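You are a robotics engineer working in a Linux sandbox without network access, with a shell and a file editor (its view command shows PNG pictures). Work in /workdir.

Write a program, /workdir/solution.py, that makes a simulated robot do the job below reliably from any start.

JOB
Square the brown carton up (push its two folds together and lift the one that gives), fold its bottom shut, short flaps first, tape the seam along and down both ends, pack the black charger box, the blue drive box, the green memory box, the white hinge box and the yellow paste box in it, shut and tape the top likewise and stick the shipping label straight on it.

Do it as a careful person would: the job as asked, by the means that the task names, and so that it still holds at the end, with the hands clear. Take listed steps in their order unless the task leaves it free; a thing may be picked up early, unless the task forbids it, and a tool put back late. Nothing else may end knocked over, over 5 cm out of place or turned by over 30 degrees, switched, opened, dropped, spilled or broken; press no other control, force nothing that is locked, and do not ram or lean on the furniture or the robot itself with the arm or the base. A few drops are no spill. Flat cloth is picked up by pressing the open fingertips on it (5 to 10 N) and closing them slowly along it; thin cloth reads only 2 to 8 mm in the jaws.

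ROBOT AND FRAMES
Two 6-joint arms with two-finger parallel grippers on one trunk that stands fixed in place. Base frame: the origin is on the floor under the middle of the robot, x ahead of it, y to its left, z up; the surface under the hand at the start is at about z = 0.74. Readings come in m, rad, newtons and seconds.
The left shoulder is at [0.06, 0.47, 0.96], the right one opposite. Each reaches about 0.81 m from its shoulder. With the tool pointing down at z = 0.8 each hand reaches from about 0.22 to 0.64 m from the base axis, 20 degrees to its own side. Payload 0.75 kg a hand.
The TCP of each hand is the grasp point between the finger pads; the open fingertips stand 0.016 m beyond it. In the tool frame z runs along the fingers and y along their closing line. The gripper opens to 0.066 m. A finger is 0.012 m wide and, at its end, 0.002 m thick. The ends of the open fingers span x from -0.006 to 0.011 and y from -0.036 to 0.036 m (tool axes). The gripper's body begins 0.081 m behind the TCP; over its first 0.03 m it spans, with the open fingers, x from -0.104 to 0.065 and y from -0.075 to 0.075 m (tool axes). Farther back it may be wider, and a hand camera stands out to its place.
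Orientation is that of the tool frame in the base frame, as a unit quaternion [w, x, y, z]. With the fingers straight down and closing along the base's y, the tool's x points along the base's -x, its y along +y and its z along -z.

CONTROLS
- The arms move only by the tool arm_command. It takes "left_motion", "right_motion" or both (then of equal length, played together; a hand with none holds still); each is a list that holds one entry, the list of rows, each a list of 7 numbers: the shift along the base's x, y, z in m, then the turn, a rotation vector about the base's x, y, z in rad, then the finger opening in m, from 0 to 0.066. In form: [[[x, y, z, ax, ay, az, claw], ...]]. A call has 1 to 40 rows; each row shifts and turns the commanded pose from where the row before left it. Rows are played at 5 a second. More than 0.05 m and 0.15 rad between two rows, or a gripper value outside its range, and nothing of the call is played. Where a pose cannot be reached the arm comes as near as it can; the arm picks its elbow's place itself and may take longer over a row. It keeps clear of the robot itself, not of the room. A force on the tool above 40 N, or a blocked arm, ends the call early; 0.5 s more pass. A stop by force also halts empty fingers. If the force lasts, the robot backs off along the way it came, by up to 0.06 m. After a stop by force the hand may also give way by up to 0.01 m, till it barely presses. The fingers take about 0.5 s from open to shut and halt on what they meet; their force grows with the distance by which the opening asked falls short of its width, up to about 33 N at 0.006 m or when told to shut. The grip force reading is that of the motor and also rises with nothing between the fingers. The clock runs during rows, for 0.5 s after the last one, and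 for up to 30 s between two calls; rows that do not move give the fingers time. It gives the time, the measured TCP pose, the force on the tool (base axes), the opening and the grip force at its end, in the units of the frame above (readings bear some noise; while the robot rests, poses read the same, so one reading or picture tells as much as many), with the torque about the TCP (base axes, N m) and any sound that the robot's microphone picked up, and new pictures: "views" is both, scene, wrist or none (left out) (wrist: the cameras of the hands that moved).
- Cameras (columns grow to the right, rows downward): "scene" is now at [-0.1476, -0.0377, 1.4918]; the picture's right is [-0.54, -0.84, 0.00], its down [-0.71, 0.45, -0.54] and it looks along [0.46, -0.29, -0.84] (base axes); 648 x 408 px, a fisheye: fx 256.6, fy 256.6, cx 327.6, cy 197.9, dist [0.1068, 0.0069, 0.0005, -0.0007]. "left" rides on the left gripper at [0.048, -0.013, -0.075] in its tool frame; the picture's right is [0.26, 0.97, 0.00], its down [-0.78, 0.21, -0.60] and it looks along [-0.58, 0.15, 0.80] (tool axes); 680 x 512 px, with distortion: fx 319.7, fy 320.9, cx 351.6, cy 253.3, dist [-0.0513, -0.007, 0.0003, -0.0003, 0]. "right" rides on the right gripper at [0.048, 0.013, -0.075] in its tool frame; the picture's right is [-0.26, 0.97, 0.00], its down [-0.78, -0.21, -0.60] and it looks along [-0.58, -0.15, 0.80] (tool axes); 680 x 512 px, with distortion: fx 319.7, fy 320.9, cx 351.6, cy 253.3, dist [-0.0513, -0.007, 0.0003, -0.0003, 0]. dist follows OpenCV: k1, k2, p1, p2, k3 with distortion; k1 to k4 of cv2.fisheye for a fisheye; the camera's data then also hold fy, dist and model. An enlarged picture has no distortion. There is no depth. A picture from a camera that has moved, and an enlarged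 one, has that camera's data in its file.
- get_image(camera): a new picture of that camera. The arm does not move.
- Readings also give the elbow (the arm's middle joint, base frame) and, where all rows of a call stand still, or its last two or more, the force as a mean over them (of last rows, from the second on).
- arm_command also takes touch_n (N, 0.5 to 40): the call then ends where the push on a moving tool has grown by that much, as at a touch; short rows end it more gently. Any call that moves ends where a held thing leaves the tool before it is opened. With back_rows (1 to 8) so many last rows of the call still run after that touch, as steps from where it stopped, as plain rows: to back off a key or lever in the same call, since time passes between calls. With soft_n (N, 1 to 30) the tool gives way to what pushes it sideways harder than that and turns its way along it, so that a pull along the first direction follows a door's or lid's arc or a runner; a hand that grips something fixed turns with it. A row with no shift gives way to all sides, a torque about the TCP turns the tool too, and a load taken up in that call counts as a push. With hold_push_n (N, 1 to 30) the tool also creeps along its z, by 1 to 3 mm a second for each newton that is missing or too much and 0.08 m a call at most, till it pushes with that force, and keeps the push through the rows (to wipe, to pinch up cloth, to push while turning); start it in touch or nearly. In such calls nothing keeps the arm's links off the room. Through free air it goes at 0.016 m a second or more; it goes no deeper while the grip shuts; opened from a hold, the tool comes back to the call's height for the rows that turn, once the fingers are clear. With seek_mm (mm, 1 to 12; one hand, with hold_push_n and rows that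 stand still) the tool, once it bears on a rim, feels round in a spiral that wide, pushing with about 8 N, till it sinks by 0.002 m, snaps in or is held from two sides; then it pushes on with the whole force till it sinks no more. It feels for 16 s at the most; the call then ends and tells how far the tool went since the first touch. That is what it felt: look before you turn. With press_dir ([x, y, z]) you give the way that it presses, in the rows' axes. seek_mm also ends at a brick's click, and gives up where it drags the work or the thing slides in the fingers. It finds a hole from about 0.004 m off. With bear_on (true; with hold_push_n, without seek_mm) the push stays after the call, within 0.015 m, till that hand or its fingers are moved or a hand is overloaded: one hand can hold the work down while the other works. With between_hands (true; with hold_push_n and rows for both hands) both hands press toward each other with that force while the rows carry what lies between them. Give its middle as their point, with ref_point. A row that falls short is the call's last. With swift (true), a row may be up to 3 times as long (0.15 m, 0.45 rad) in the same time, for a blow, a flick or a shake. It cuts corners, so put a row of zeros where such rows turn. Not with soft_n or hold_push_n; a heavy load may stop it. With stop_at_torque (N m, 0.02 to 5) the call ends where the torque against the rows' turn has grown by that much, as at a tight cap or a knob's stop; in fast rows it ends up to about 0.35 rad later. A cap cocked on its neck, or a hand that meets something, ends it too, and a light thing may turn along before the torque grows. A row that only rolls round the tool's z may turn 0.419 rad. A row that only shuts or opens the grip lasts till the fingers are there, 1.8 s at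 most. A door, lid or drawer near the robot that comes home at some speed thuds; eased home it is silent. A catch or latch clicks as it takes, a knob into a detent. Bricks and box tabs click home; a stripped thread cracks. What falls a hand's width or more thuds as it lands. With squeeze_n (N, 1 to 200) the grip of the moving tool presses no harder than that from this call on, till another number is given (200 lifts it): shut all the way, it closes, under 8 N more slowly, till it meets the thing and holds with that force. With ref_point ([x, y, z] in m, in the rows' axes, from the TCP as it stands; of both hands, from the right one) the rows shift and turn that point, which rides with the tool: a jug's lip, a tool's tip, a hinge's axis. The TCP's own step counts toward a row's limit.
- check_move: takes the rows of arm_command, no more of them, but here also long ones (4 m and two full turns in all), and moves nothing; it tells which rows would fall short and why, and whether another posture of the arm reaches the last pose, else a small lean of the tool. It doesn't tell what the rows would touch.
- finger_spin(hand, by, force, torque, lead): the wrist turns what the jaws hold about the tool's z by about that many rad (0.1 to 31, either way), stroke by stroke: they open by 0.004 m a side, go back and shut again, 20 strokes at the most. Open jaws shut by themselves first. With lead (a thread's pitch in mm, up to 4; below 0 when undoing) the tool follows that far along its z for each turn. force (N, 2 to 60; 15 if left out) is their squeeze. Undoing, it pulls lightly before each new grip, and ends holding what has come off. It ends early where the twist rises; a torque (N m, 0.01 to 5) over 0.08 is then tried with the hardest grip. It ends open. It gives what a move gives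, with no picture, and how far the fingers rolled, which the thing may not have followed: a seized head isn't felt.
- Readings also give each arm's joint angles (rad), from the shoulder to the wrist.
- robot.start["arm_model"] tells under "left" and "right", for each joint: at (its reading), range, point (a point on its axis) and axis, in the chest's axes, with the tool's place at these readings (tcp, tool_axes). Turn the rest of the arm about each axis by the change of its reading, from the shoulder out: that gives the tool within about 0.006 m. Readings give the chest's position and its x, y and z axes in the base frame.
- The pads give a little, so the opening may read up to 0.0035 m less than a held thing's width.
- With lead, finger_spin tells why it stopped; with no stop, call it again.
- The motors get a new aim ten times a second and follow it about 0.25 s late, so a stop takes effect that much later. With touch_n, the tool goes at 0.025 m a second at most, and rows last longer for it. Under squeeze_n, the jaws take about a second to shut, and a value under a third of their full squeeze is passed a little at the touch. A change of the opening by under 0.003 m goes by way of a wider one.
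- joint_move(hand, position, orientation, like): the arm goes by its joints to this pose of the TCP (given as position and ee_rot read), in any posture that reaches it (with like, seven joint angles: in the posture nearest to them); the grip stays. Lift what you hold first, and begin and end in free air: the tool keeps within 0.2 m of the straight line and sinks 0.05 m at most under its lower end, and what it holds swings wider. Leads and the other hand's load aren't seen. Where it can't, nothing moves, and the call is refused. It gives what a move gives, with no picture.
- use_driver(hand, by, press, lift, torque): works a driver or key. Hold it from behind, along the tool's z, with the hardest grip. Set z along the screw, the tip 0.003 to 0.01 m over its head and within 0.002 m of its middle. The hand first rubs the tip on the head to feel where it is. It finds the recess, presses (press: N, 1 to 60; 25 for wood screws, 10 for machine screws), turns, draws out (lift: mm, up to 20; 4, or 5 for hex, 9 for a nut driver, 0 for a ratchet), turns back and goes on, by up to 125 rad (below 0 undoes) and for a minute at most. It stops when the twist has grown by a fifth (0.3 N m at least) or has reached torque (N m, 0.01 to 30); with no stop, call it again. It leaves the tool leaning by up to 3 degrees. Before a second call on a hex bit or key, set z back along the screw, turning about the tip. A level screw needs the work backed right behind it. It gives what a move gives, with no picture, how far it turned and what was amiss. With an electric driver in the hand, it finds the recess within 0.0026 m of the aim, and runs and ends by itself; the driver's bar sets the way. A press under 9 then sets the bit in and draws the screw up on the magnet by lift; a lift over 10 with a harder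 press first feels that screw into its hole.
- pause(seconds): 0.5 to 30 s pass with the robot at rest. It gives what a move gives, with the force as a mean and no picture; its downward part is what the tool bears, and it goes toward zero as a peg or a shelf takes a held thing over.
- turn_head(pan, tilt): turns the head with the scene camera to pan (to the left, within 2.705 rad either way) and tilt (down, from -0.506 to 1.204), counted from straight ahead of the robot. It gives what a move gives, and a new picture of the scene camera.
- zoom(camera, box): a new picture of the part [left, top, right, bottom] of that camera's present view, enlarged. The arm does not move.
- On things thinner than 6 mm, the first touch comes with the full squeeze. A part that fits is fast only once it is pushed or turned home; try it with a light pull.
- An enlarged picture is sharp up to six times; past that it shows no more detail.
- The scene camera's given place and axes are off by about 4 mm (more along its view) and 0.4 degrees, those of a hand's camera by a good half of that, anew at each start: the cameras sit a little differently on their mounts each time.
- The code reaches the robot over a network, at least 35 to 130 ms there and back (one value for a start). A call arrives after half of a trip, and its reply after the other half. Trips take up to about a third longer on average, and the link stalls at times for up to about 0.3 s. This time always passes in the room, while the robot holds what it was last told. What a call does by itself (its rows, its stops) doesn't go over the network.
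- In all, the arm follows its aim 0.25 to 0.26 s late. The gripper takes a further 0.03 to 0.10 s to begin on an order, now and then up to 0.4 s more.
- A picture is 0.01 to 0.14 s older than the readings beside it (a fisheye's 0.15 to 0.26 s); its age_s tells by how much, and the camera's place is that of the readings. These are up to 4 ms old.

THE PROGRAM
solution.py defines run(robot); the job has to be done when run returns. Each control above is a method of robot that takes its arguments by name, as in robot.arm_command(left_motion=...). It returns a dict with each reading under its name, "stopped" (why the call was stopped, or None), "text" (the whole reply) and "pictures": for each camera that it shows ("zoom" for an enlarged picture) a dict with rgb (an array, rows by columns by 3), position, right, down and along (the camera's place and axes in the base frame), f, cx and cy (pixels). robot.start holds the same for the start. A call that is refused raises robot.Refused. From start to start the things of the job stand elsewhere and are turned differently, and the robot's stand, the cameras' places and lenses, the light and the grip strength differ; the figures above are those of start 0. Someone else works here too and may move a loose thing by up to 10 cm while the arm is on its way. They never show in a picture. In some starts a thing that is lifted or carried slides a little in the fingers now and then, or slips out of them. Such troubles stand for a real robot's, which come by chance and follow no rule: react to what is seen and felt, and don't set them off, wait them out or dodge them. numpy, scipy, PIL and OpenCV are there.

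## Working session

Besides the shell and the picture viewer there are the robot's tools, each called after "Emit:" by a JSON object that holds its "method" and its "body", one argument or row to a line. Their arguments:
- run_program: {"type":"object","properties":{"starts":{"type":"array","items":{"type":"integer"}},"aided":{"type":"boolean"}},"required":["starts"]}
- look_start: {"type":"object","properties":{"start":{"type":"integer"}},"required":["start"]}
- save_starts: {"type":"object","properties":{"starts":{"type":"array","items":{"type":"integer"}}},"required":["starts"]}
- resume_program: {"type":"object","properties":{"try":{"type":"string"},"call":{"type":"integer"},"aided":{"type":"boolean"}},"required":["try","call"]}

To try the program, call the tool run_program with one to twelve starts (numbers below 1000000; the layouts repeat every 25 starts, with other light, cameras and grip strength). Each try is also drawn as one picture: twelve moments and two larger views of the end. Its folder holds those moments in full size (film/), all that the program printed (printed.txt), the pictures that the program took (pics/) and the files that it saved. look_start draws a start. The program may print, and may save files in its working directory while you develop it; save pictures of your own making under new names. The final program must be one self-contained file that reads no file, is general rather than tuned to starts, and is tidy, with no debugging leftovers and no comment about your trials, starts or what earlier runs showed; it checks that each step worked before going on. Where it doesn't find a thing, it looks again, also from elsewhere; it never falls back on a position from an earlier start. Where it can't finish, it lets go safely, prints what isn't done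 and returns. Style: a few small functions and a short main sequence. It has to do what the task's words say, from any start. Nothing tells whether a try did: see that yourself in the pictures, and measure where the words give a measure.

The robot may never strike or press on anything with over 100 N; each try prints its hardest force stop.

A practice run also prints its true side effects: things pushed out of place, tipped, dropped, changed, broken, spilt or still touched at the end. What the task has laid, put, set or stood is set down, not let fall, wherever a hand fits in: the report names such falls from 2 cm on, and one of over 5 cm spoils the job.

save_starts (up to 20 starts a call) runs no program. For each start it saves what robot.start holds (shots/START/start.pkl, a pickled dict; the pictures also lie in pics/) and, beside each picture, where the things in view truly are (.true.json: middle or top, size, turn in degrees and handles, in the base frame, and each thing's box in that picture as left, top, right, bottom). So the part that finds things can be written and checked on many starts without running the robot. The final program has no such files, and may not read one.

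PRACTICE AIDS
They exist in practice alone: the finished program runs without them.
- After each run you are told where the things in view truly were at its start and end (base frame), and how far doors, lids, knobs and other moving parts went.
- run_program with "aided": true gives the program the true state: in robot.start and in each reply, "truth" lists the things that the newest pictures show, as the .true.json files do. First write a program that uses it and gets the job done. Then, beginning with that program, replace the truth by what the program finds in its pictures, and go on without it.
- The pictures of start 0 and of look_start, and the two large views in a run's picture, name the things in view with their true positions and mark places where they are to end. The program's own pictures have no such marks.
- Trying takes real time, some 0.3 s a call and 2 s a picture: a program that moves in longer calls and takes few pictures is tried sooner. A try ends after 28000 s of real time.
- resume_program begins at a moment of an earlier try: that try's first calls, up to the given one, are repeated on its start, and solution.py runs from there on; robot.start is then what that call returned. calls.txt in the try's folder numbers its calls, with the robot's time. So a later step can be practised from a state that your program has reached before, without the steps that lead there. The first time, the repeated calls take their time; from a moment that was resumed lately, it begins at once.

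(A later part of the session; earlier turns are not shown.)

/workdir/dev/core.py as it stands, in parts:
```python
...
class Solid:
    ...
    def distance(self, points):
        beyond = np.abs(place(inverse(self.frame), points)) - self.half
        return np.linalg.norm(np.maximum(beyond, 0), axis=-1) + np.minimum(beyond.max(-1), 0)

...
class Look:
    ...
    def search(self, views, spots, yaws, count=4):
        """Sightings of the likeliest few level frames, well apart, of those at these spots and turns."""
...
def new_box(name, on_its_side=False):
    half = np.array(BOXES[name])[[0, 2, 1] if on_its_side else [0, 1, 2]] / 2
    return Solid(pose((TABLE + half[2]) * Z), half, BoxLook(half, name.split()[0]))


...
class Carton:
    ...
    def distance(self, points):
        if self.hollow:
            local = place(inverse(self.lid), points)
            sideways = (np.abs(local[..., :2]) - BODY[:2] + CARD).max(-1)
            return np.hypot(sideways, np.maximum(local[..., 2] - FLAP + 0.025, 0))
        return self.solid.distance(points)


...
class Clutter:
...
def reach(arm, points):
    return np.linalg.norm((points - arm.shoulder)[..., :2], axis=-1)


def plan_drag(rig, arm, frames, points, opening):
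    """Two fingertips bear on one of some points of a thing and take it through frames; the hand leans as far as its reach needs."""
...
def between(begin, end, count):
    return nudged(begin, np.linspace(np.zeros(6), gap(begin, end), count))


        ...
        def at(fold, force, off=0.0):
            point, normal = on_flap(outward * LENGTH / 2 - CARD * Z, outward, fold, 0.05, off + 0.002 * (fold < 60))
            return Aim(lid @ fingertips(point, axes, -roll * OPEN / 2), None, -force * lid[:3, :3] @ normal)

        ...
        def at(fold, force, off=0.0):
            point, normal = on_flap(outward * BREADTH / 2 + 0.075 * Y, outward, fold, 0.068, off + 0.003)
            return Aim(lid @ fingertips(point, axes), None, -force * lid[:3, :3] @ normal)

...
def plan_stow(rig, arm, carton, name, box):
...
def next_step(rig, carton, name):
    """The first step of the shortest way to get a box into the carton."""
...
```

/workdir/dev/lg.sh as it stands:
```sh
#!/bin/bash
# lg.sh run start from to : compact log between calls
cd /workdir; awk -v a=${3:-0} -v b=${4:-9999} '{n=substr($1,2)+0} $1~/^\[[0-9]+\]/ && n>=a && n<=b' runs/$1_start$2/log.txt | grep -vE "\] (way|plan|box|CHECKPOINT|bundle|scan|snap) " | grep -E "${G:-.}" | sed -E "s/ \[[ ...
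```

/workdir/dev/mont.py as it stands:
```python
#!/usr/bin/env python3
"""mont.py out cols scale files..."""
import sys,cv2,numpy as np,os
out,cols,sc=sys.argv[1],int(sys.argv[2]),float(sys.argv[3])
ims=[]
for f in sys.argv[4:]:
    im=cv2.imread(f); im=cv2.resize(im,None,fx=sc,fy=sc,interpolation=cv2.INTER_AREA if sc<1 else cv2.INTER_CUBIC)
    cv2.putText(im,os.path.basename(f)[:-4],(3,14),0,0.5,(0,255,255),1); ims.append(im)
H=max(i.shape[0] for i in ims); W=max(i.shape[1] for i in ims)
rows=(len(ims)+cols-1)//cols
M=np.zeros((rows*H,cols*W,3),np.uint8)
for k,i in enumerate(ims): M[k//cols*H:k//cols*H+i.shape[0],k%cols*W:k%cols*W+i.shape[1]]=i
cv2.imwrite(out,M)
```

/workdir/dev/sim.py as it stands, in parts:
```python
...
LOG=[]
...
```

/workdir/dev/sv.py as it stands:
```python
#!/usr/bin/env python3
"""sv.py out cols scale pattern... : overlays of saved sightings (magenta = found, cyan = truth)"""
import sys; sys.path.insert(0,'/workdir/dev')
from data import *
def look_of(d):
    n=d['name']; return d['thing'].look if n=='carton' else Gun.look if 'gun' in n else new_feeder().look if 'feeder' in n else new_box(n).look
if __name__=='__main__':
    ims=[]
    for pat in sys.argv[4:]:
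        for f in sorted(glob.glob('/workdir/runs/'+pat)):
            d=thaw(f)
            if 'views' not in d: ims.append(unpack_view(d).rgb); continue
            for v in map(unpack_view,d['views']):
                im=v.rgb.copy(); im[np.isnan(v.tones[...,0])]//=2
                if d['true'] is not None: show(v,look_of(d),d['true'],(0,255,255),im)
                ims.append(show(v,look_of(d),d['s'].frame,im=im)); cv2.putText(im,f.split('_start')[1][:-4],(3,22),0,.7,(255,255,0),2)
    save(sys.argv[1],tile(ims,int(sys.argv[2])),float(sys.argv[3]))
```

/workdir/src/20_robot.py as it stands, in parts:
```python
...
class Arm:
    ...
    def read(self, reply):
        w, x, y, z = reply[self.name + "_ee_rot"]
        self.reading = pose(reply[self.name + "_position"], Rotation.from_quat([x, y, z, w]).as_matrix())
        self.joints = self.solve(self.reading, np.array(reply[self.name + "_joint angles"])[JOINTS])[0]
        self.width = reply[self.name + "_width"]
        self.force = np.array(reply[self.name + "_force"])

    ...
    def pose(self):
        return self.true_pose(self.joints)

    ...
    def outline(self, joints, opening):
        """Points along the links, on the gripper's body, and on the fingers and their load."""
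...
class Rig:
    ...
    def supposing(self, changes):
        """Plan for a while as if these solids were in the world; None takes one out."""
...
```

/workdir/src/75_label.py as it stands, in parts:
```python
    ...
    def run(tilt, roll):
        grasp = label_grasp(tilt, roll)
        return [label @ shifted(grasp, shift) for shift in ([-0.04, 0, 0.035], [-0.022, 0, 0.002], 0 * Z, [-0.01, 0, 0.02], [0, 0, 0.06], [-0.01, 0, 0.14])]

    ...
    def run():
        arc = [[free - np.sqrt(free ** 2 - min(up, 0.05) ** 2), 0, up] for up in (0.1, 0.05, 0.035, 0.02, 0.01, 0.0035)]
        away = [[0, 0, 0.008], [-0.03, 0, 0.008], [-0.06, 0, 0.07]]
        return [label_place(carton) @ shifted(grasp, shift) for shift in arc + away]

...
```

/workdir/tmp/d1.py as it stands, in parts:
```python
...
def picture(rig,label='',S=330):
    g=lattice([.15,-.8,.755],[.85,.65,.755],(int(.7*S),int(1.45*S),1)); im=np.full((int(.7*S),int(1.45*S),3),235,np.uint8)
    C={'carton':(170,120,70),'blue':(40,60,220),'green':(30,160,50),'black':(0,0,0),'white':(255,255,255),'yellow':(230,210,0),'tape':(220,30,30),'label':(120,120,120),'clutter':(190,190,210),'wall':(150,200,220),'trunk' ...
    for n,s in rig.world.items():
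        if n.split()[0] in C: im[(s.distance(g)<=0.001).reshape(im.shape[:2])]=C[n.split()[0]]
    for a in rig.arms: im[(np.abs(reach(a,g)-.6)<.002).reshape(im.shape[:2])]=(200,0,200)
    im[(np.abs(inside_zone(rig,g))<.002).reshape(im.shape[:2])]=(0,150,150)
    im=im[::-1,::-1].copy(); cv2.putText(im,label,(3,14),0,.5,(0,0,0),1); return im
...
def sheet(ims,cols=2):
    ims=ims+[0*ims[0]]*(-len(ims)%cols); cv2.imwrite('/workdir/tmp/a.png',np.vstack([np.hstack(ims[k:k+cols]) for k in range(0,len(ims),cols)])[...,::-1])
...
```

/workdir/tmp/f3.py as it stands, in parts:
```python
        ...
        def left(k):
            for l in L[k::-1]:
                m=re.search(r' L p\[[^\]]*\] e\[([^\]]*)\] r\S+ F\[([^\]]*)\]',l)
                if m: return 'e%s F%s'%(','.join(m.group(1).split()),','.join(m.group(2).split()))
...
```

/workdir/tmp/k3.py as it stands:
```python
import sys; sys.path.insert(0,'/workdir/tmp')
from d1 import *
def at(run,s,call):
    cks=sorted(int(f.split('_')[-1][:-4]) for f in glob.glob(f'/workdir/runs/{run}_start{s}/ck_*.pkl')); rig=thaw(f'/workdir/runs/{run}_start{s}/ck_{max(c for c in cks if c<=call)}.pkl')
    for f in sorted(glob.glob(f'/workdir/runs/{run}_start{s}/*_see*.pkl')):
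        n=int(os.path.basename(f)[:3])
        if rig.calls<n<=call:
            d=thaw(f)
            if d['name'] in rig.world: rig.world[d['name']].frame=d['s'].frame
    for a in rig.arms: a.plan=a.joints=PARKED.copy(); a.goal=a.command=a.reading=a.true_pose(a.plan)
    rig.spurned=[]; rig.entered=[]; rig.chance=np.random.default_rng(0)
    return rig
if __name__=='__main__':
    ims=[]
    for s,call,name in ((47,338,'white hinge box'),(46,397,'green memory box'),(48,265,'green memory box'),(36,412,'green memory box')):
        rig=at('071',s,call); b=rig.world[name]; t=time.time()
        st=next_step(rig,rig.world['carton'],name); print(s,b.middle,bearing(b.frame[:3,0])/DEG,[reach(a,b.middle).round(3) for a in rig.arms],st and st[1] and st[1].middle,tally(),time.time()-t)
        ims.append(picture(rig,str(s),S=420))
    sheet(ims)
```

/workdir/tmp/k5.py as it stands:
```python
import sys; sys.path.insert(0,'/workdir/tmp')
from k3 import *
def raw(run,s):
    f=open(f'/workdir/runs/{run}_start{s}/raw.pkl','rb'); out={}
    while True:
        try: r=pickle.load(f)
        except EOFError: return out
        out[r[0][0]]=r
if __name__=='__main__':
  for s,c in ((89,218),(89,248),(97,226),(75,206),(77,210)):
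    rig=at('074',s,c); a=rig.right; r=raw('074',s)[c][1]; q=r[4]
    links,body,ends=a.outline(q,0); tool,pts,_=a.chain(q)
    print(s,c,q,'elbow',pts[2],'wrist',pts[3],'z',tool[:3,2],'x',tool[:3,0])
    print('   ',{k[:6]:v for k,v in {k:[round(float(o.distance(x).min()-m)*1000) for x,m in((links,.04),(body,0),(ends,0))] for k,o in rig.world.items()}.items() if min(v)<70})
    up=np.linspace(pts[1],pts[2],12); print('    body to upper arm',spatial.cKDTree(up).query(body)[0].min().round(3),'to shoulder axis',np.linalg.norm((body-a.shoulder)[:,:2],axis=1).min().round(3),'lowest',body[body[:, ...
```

View /workdir/tmp/a.png

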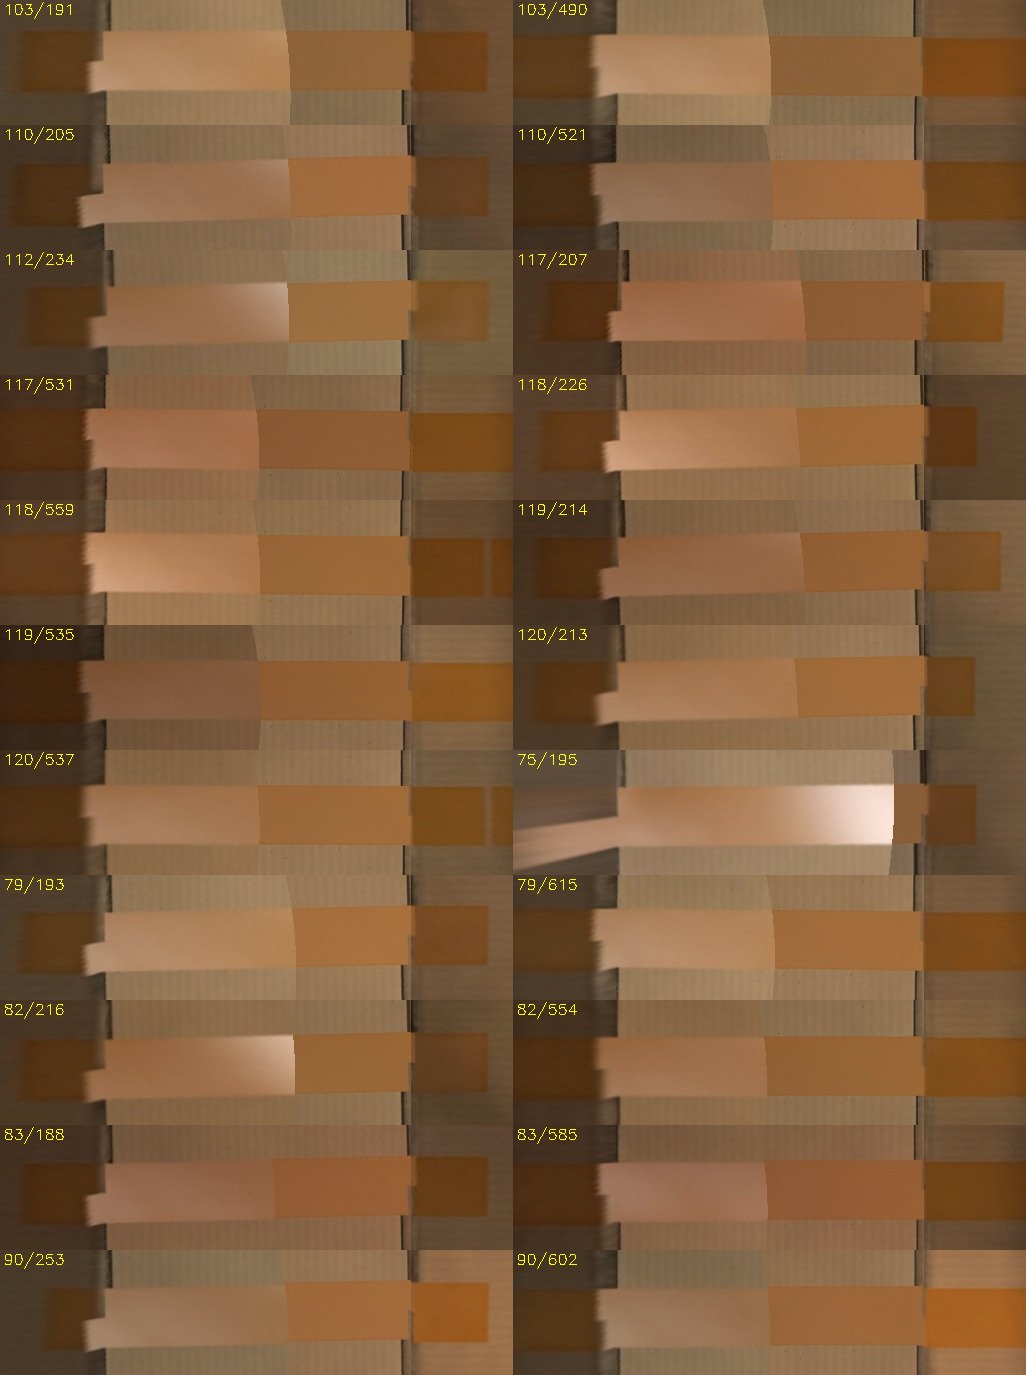

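```bash
cd /workdir; G='.' W=150 dev/lg.sh 077 79 279 298; G='.' W=150 dev/lg.sh 077 79 390 397; grep -a "^\[278\]\|^\[295\]" runs/077_start83/log.txt | grep -v "plan " | cut -c1-200; grep -a " way " runs/077_start83/log.txt | awk '$4>20' ; cat > tmp/h5.py <<'E'
import sys; sys.path.insert(0,'/workdir/tmp')
from k5 import *
R=raw('077',79)
for c in (294,295,296): print(c,R[c][0][4])
rig=at('077',79,291); name='green memory box'; box=rig.world[name]; print(box.middle,[reach(a,box.middle) for a in rig.arms])
st=next_step(rig,rig.world['carton'],name); p=st[0][0]; print(p.arm.name,p.score,p.choice,st[1].middle,p.run[1].pose)
ims=[picture(rig,'79',S=500)]
rig=at('077',83,273); name='blue drive box'; st=next_step(rig,rig.world['carton'],name)
for p in st[0]: print(p.choice,p.postures[0],p.postures[-1])
ims.append(picture(rig,'83',S=500)); sheet(ims)
E
python3 tmp/h5.py
```

```text
[279] t575 L p[.525 -.054 .825] e[-5 -3 5] F[-2 5 2] w23.7 
[280] SEE green l .34 .59 moved -2 0 0 .2 err -2 -0 0 .2
[281] t577 L p[.524 -.053 .779] e[-4 -2 0] F[-3 5 3] w23.7 
[282] t579 L p[.526 -.055 .775] e[-2 -4 6] F[-4 4 5] w23.7 
[283] t584 L p[.49 -.1 .823] e[-4 -3 0] F[3 -6 -3] w23.7 
[284] SEE green l .33 .58 moved 34 47 0 .3 err -1 -0 0 .6
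[285] SEE green lh .33 .58 moved 34 47 0 .3 err -1 -0 0 .6
[286] t586 L p[.572 -.062 .948] e[3 1 3] F[2 -4 -3] w65.6 
[287] t586 L p[.581 -.053 .966] e[0 -1 -7] F[3 -5 -4] w65.6 R p[.348 -.496 1.123] e[1 -1 5] F[0 0 -1] w65.7 
[288] t588 L p[.606 .035 1.094] e[2 -2 -5] F[4 -3 -2] w65.6 R p[.348 -.496 1.123] e[1 -1 5] F[0 0 -1] w65.7 
[289] t592 L p[.345 .496 1.116] e[-2 -2 0] F[3 0 2] w65.6 
[290] SEE carton h .12 .49 moved -0 0 0 .0 err -1 -1 0 1.1 lean .0 {rtf: -.0, ftf: .7, btf: .0, rw: 87.9, ltf: -.0, bw: 92.1, rbf: 89.9}
[291] SEE green h .42 .62 moved 0 -1 0 .2 err -0 -1 0 .4
[292] t598 L p[.524 -.055 .816] e[0 1 -1] F[-2 4 2] w24.7 
[293] SEE green l .29 .53 moved -2 1 0 .3 err -3 0 0 .6
[294] t600 L p[.524 -.055 .777] e[1 1 0] F[-2 4 3] w24.7 
[295] t602 L p[.525 -.057 .773] e[2 -1 7] F[-2 3 5] w24.7 
[296] t606 L p[.486 -.104 .82 ] e[-2 -2 -2] F[4 -6 -4] w24.7 
[297] SEE green l .32 .58 moved 34 47 0 .1 err -1 -0 0 .5
[298] SEE green lh .32 .58 moved 34 47 0 .1 err -1 -0 0 .5
[390] SEE green h .43 .63 moved 0 -0 0 .1 err -1 -1 0 .1
[391] t775 R p[.557 -.059 .825] e[-2 -2 1] F[-6 -5 0] w23.8 
[392] SEE green r .32 .66 moved -2 -0 0 .6 err -3 -1 0 .7
[393] t777 R p[.556 -.059 .782] e[-2 -2 -1] F[-3 -2 2] w23.8 
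[394] t779 R p[.558 -.058 .777] e[0 -1 4] F[-4 -4 6] w23.8 
[395] t784 R p[.532 -.1 .828] e[1 -2 1] F[2 3 -2] w23.8 
[396] SEE green r .31 .66 moved -1 -2 0 .2 err -2 -1 0 .3
[397] t788 R p[.345 -.495 1.117] e[-3 0 -1] F[3 1 2] w65.9 
[278] t643  R p[ 0.275 -0.025  0.76 ] e[-1 -1  0] r0.3 F[0 1 0] w63.3  {'squeeze_n': 200}
[278] TROUBLE the right arm finds no clear way
[295] t678  R p[ 0.274 -0.028  0.76 ] e[-3 -1  0] r0.6 F[-2 -3  1] w63.3  {'squeeze_n': 200}
[295] TROUBLE the right arm finds no clear way
[173] way right 74 0.0219 0.02
[276] way right 399 0.0092 0.025
[293] way right 399 0.0051 0.025
[310] way right 399 0.0109 0.025
[570] way right 23 0.0126 0.0115
294 [ 0.944  1.066  1.102 -1.586  0.306  1.824]
295 [ 0.945  1.082  1.088 -1.629  0.307  1.868]
296 [ 1.055  1.046  1.016 -1.437  0.412  1.699]
[ 0.568 -0.057  0.749] [np.float64(0.7315626009540925), np.float64(0.6545537271120404)]
left 0.1647507958028877 {'point': array([-0.03 ,  0.005,  0.009]), 'extra': 5, 'swing': 18} [ 0.533 -0.103  0.749] [[-0.58   0.53   0.618  0.53 ]
 [ 0.363  0.848 -0.387 -0.051]
 [-0.729  0.    -0.684  0.77 ]
 [ 0.     0.     0.     1.   ]]
{'tilt': 20, 'end': 3.141592653589793} [ 0.978  0.722  1.266 -2.769 -1.332  1.013] [ 0.978  0.722  1.266 -2.769 -1.332  1.013]
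{'way': 0} [ 0.599 -0.42   2.278  2.955 -1.02  -2.422] [ 0.599 -0.42   2.278  2.955 -1.02  -2.422]
```

```bash
cd /workdir; ls runs/077_start79/film runs/077_start79/pics | head -20; cp tmp/a.png tmp/b.png; python3 dev/sv.py a 3 0.7 '077_start79/291_see*' '077_start79/293_see*' '077_start79/297_see*'; python3 dev/mont.py tmp/c.png 1 1 tmp/a.png tmp/b.png; grep -a "SEE green" runs/077_start79/log.txt | head -8
```

```text
runs/077_start79/film:
00_0s.png
01_38s.png
02_78s.png
03_136s.png
04_214s.png
05_303s.png
06_472s.png
07_650s.png
08_852s.png
09_997s.png
10_1169s.png
11_1301s.png

runs/077_start79/pics:
000_left.json
000_left.png
000_right.json
000_right.png
000_scene.json
[265] SEE green h 0.43 0.64 moved -0 -0 0 0.2 err -1 -1 0 0.3
[267] SEE green l 0.38 0.63 moved -1 0 0 0.3 err -2 -0 0 0.0
[271] SEE green l 0.49 0.70 moved 33 47 0 0.2 err -2 -0 0 0.6
[272] SEE green lh 0.49 0.70 moved 33 47 0 0.2 err -2 -0 0 0.6
[275] SEE green h 0.42 0.62 moved 1 -0 0 0.2 err -1 -0 0 0.3
[280] SEE green l 0.34 0.59 moved -2 0 0 0.2 err -2 -0 0 0.2
[284] SEE green l 0.33 0.58 moved 34 47 0 0.3 err -1 -0 0 0.6
[285] SEE green lh 0.33 0.58 moved 34 47 0 0.3 err -1 -0 0 0.6
```

View /workdir/tmp/c.png

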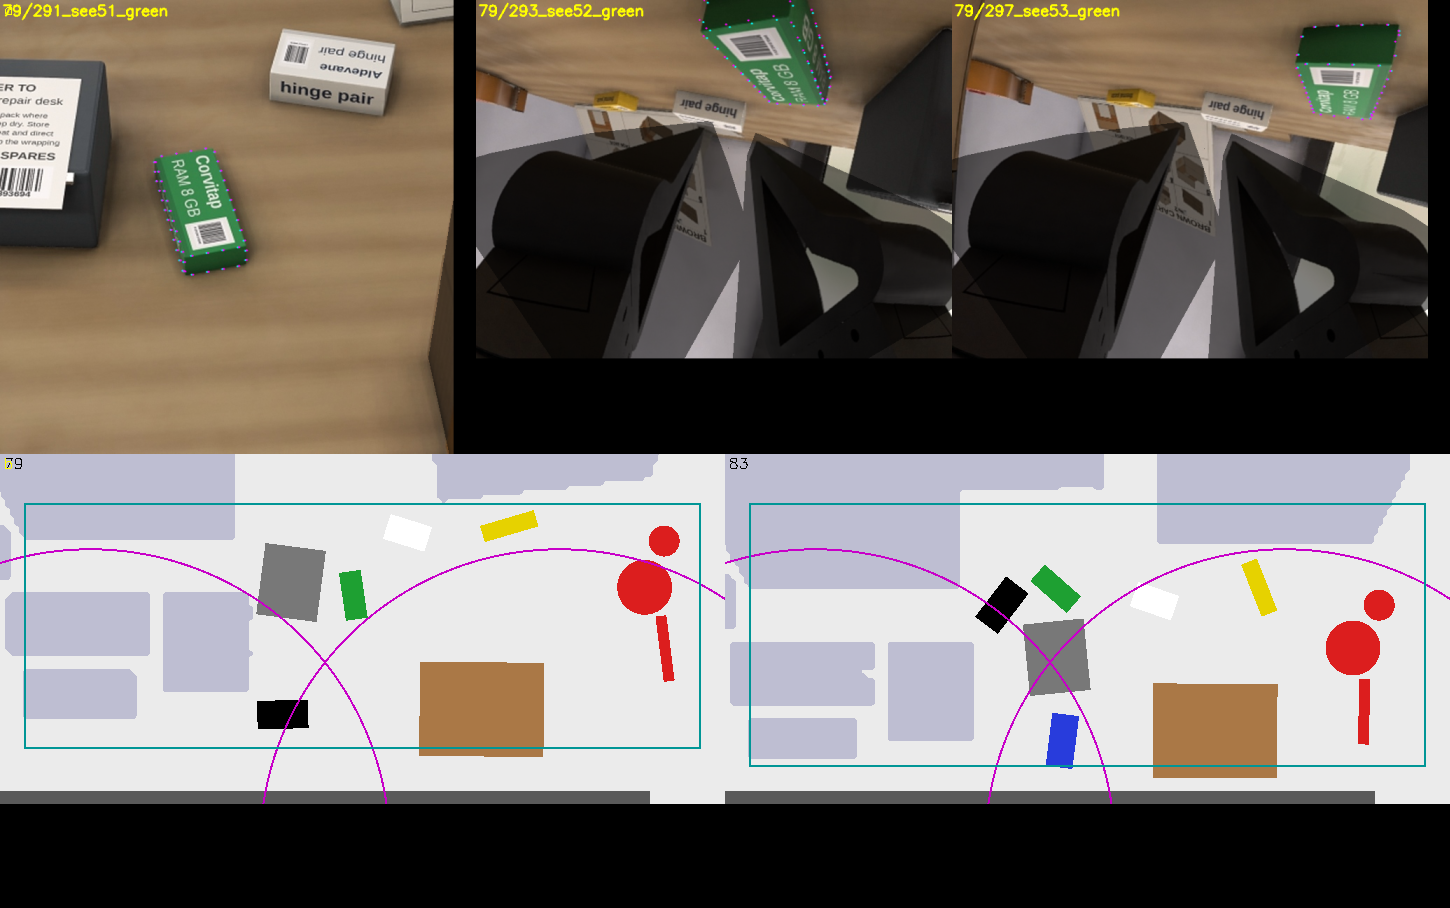

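```bash
cd /workdir; cat > tmp/h6.py <<'E'
import sys; sys.path.insert(0,'/workdir/tmp')
from k5 import *
import sim,re
sim.WHY=True
rig=at('077',79,291); name='green memory box'
box=rig.world[name]
with rig.supposing({name:None}):
    p=plan_drag(rig,rig.left,between(box.frame,pose([.533,-.103,.7495],box.frame[:3,:3]),2),[np.array([-.03,.005,.0095])],.024); print(p.score,LOG[-1][-1])
    links,body,ends=rig.left.outline(p.postures,.024); print({k:[round(o.distance(x).min()*1000) for x in (links,body,ends)] for k,o in rig.world.items()})
for d in sorted(glob.glob('/workdir/runs/07[47]_start*')):
    L=open(d+'/log.txt').read(); m=re.search(r'\[(\d+)\] STEP 7',L)
    if not m: continue
    run,s=re.search(r'(\d+)_start(\d+)',d).groups()
    rig=at(run,int(s),int(m.group(1))+2); c=rig.world['carton']; out=[]
    for name in ('blue drive box','green memory box','black charger box'):
        p=plan_stow(rig,rig.right,c,name,new_box(name)); out.append('%.2f %s q5 %.2f..%.2f'%(p.score,LOG[-1][-1],p.postures[0,4],np.abs(p.postures[:,4]).min()))
    print(run,s,c.frame[:2,3],*out,sep=' | ')
E
python3 tmp/h6.py; grep -n "def parked" -A 14 src/30_calibrate.py
```

```text
0.18239074591662774 q2@64%
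{'table': [157, 29, 15], 'trunk': [146, 167, 243], 'mast': [350, 470, 548], 'carton': [175, 49, 81], 'label feeder': [143, 11, 18], 'yellow paste box': [456, 320, 267], 'black charger box': [132, 77, 120], 'white hinge box': [340, 213, 148], 'clutter': [185, 99, 136], 'wall': [845, 719, 743], 'tape gun': [608, 470, 474]}
074 | 75 | [ 0.339 -0.308] | 0.35 body/carto@46% q5 0.95..0.19 | 0.35 body/carto@46% q5 0.97..0.26 | 0.35 body/carto@46% q5 0.96..0.24
074 | 76 | [ 0.3  -0.33] | 0.35 body/carto@46% q5 1.02..0.22 | 0.35 body/carto@46% q5 1.03..0.28 | 0.35 body/carto@46% q5 1.03..0.26
074 | 77 | [ 0.3  -0.33] | 0.36 body/carto@38% q5 1.00..0.20 | 0.36 body/carto@38% q5 1.01..0.26 | 0.36 body/carto@38% q5 1.01..0.23
074 | 79 | [ 0.344 -0.308] | 0.35 body/carto@46% q5 1.00..0.25 | 0.35 body/carto@46% q5 1.01..0.32 | 0.35 body/carto@46% q5 1.00..0.30
074 | 80 | [ 0.297 -0.306] | 0.35 body/carto@46% q5 1.03..0.25 | 0.35 body/carto@46% q5 1.04..0.31 | 0.35 body/carto@46% q5 1.03..0.29
074 | 83 | [ 0.297 -0.308] | 0.35 body/carto@46% q5 1.01..0.22 | 0.35 body/carto@38% q5 1.02..0.28 | 0.35 body/carto@46% q5 1.01..0.26
074 | 84 | [ 0.343 -0.331] | 0.33 body/carto@38% q5 -0.99..0.21 | 0.36 body/carto@38% q5 0.96..0.24 | 0.36 body/carto@38% q5 0.95..0.21
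074 | 89 | [ 0.353 -0.311] | 0.35 body/carto@46% q5 0.98..0.24 | 0.35 body/carto@46% q5 0.99..0.30 | 0.35 body/carto@46% q5 0.99..0.28
074 | 90 | [ 0.298 -0.329] | 0.33 body/carto@46% q5 -1.09..0.26 | 0.35 body/carto@46% q5 0.97..0.20 | 0.33 body/carto@46% q5 -1.09..0.30
074 | 97 | [ 0.338 -0.303] | 0.34 body/carto@46% q5 1.00..0.25 | 0.34 body/carto@46% q5 1.01..0.32 | 0.34 body/carto@46% q5 1.00..0.30
074 | 99 | [ 0.302 -0.33 ] | 0.34 sing@46% q5 1.00..0.19 | 0.36 body/carto@38% q5 1.01..0.25 | 0.36 body/carto@38% q5 1.00..0.22
077 | 103 | [ 0.301 -0.329] | 0.34 body/carto@38% q5 1.52..0.79 | 0.33 body/carto@38% q5 1.52..0.81 | 0.34 body/carto@38% q5 1.52..0.81
077 | 110 | [ 0.339 -0.306] | 0.35 body/carto@46% q5 1.03..0.28 | 0.35 body/carto@46% q5 1.05..0.35 | 0.35 body/carto@46% q5 1.04..0.33
077 | 112 | [ 0.34  -0.261] | 0.35 body/carto@46% q5 1.02..0.31 | 0.35 body/carto@46% q5 1.03..0.38 | 0.35 body/carto@46% q5 1.03..0.36
077 | 117 | [ 0.302 -0.332] | 0.32 body/carto@38% q5 1.56..0.83 | 0.35 body/carto@46% q5 0.99..0.24 | 0.35 body/carto@46% q5 0.99..0.21
077 | 118 | [ 0.299 -0.329] | 0.33 body/carto@38% q5 1.59..0.88 | 0.34 body/carto@46% q5 1.02..0.27 | 0.33 body/carto@46% q5 1.02..0.25
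077 | 119 | [ 0.343 -0.305] | 0.35 body/carto@38% q5 0.96..0.19 | 0.35 body/carto@38% q5 0.97..0.26 | 0.35 body/carto@38% q5 0.96..0.24
077 | 120 | [ 0.298 -0.333] | 0.33 sing@46% q5 1.00..0.19 | 0.35 body/carto@46% q5 1.01..0.24 | 0.35 body/carto@46% q5 1.00..0.22
077 | 79 | [ 0.339 -0.308] | 0.36 body/carto@38% q5 1.00..0.25 | 0.35 body/carto@38% q5 1.01..0.32 | 0.36 body/carto@38% q5 1.00..0.29
077 | 82 | [ 0.34  -0.306] | 0.35 body/carto@46% q5 0.97..0.22 | 0.35 body/carto@46% q5 0.99..0.29 | 0.35 body/carto@46% q5 0.98..0.26
077 | 83 | [ 0.296 -0.331] | 0.33 body/carto@38% q5 -1.02..0.20 | 0.36 body/carto@38% q5 1.01..0.24 | 0.36 body/carto@38% q5 1.01..0.22
077 | 90 | [ 0.297 -0.33 ] | 0.32 body/carto@46% q5 -1.09..0.27 | 0.35 body/carto@46% q5 0.97..0.20 | 0.32 body/carto@46% q5 -1.09..0.30
17:def parked(arm):
18-    return Plan(1, arm, {}, [], PARKED[None], OPEN)
19-
20-
21-def park(rig, *arms):
22-    for arm in arms:
23-        if np.abs(arm.plan - PARKED).max() > 0.01:
24-            rig.travel(arm, PARKED, OPEN)
25-
26-
27-def find_tracks(views):
28-    """Marks seen in several pictures: rows of (mark, picture), their slopes, and the marks' rough places."""
29-    sift, found = cv2.SIFT_create(nfeatures=900, contrastThreshold=0.02), []
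30-    for view in views:
31-        grey = cv2.cvtColor(view.rgb, cv2.COLOR_RGB2GRAY)
```

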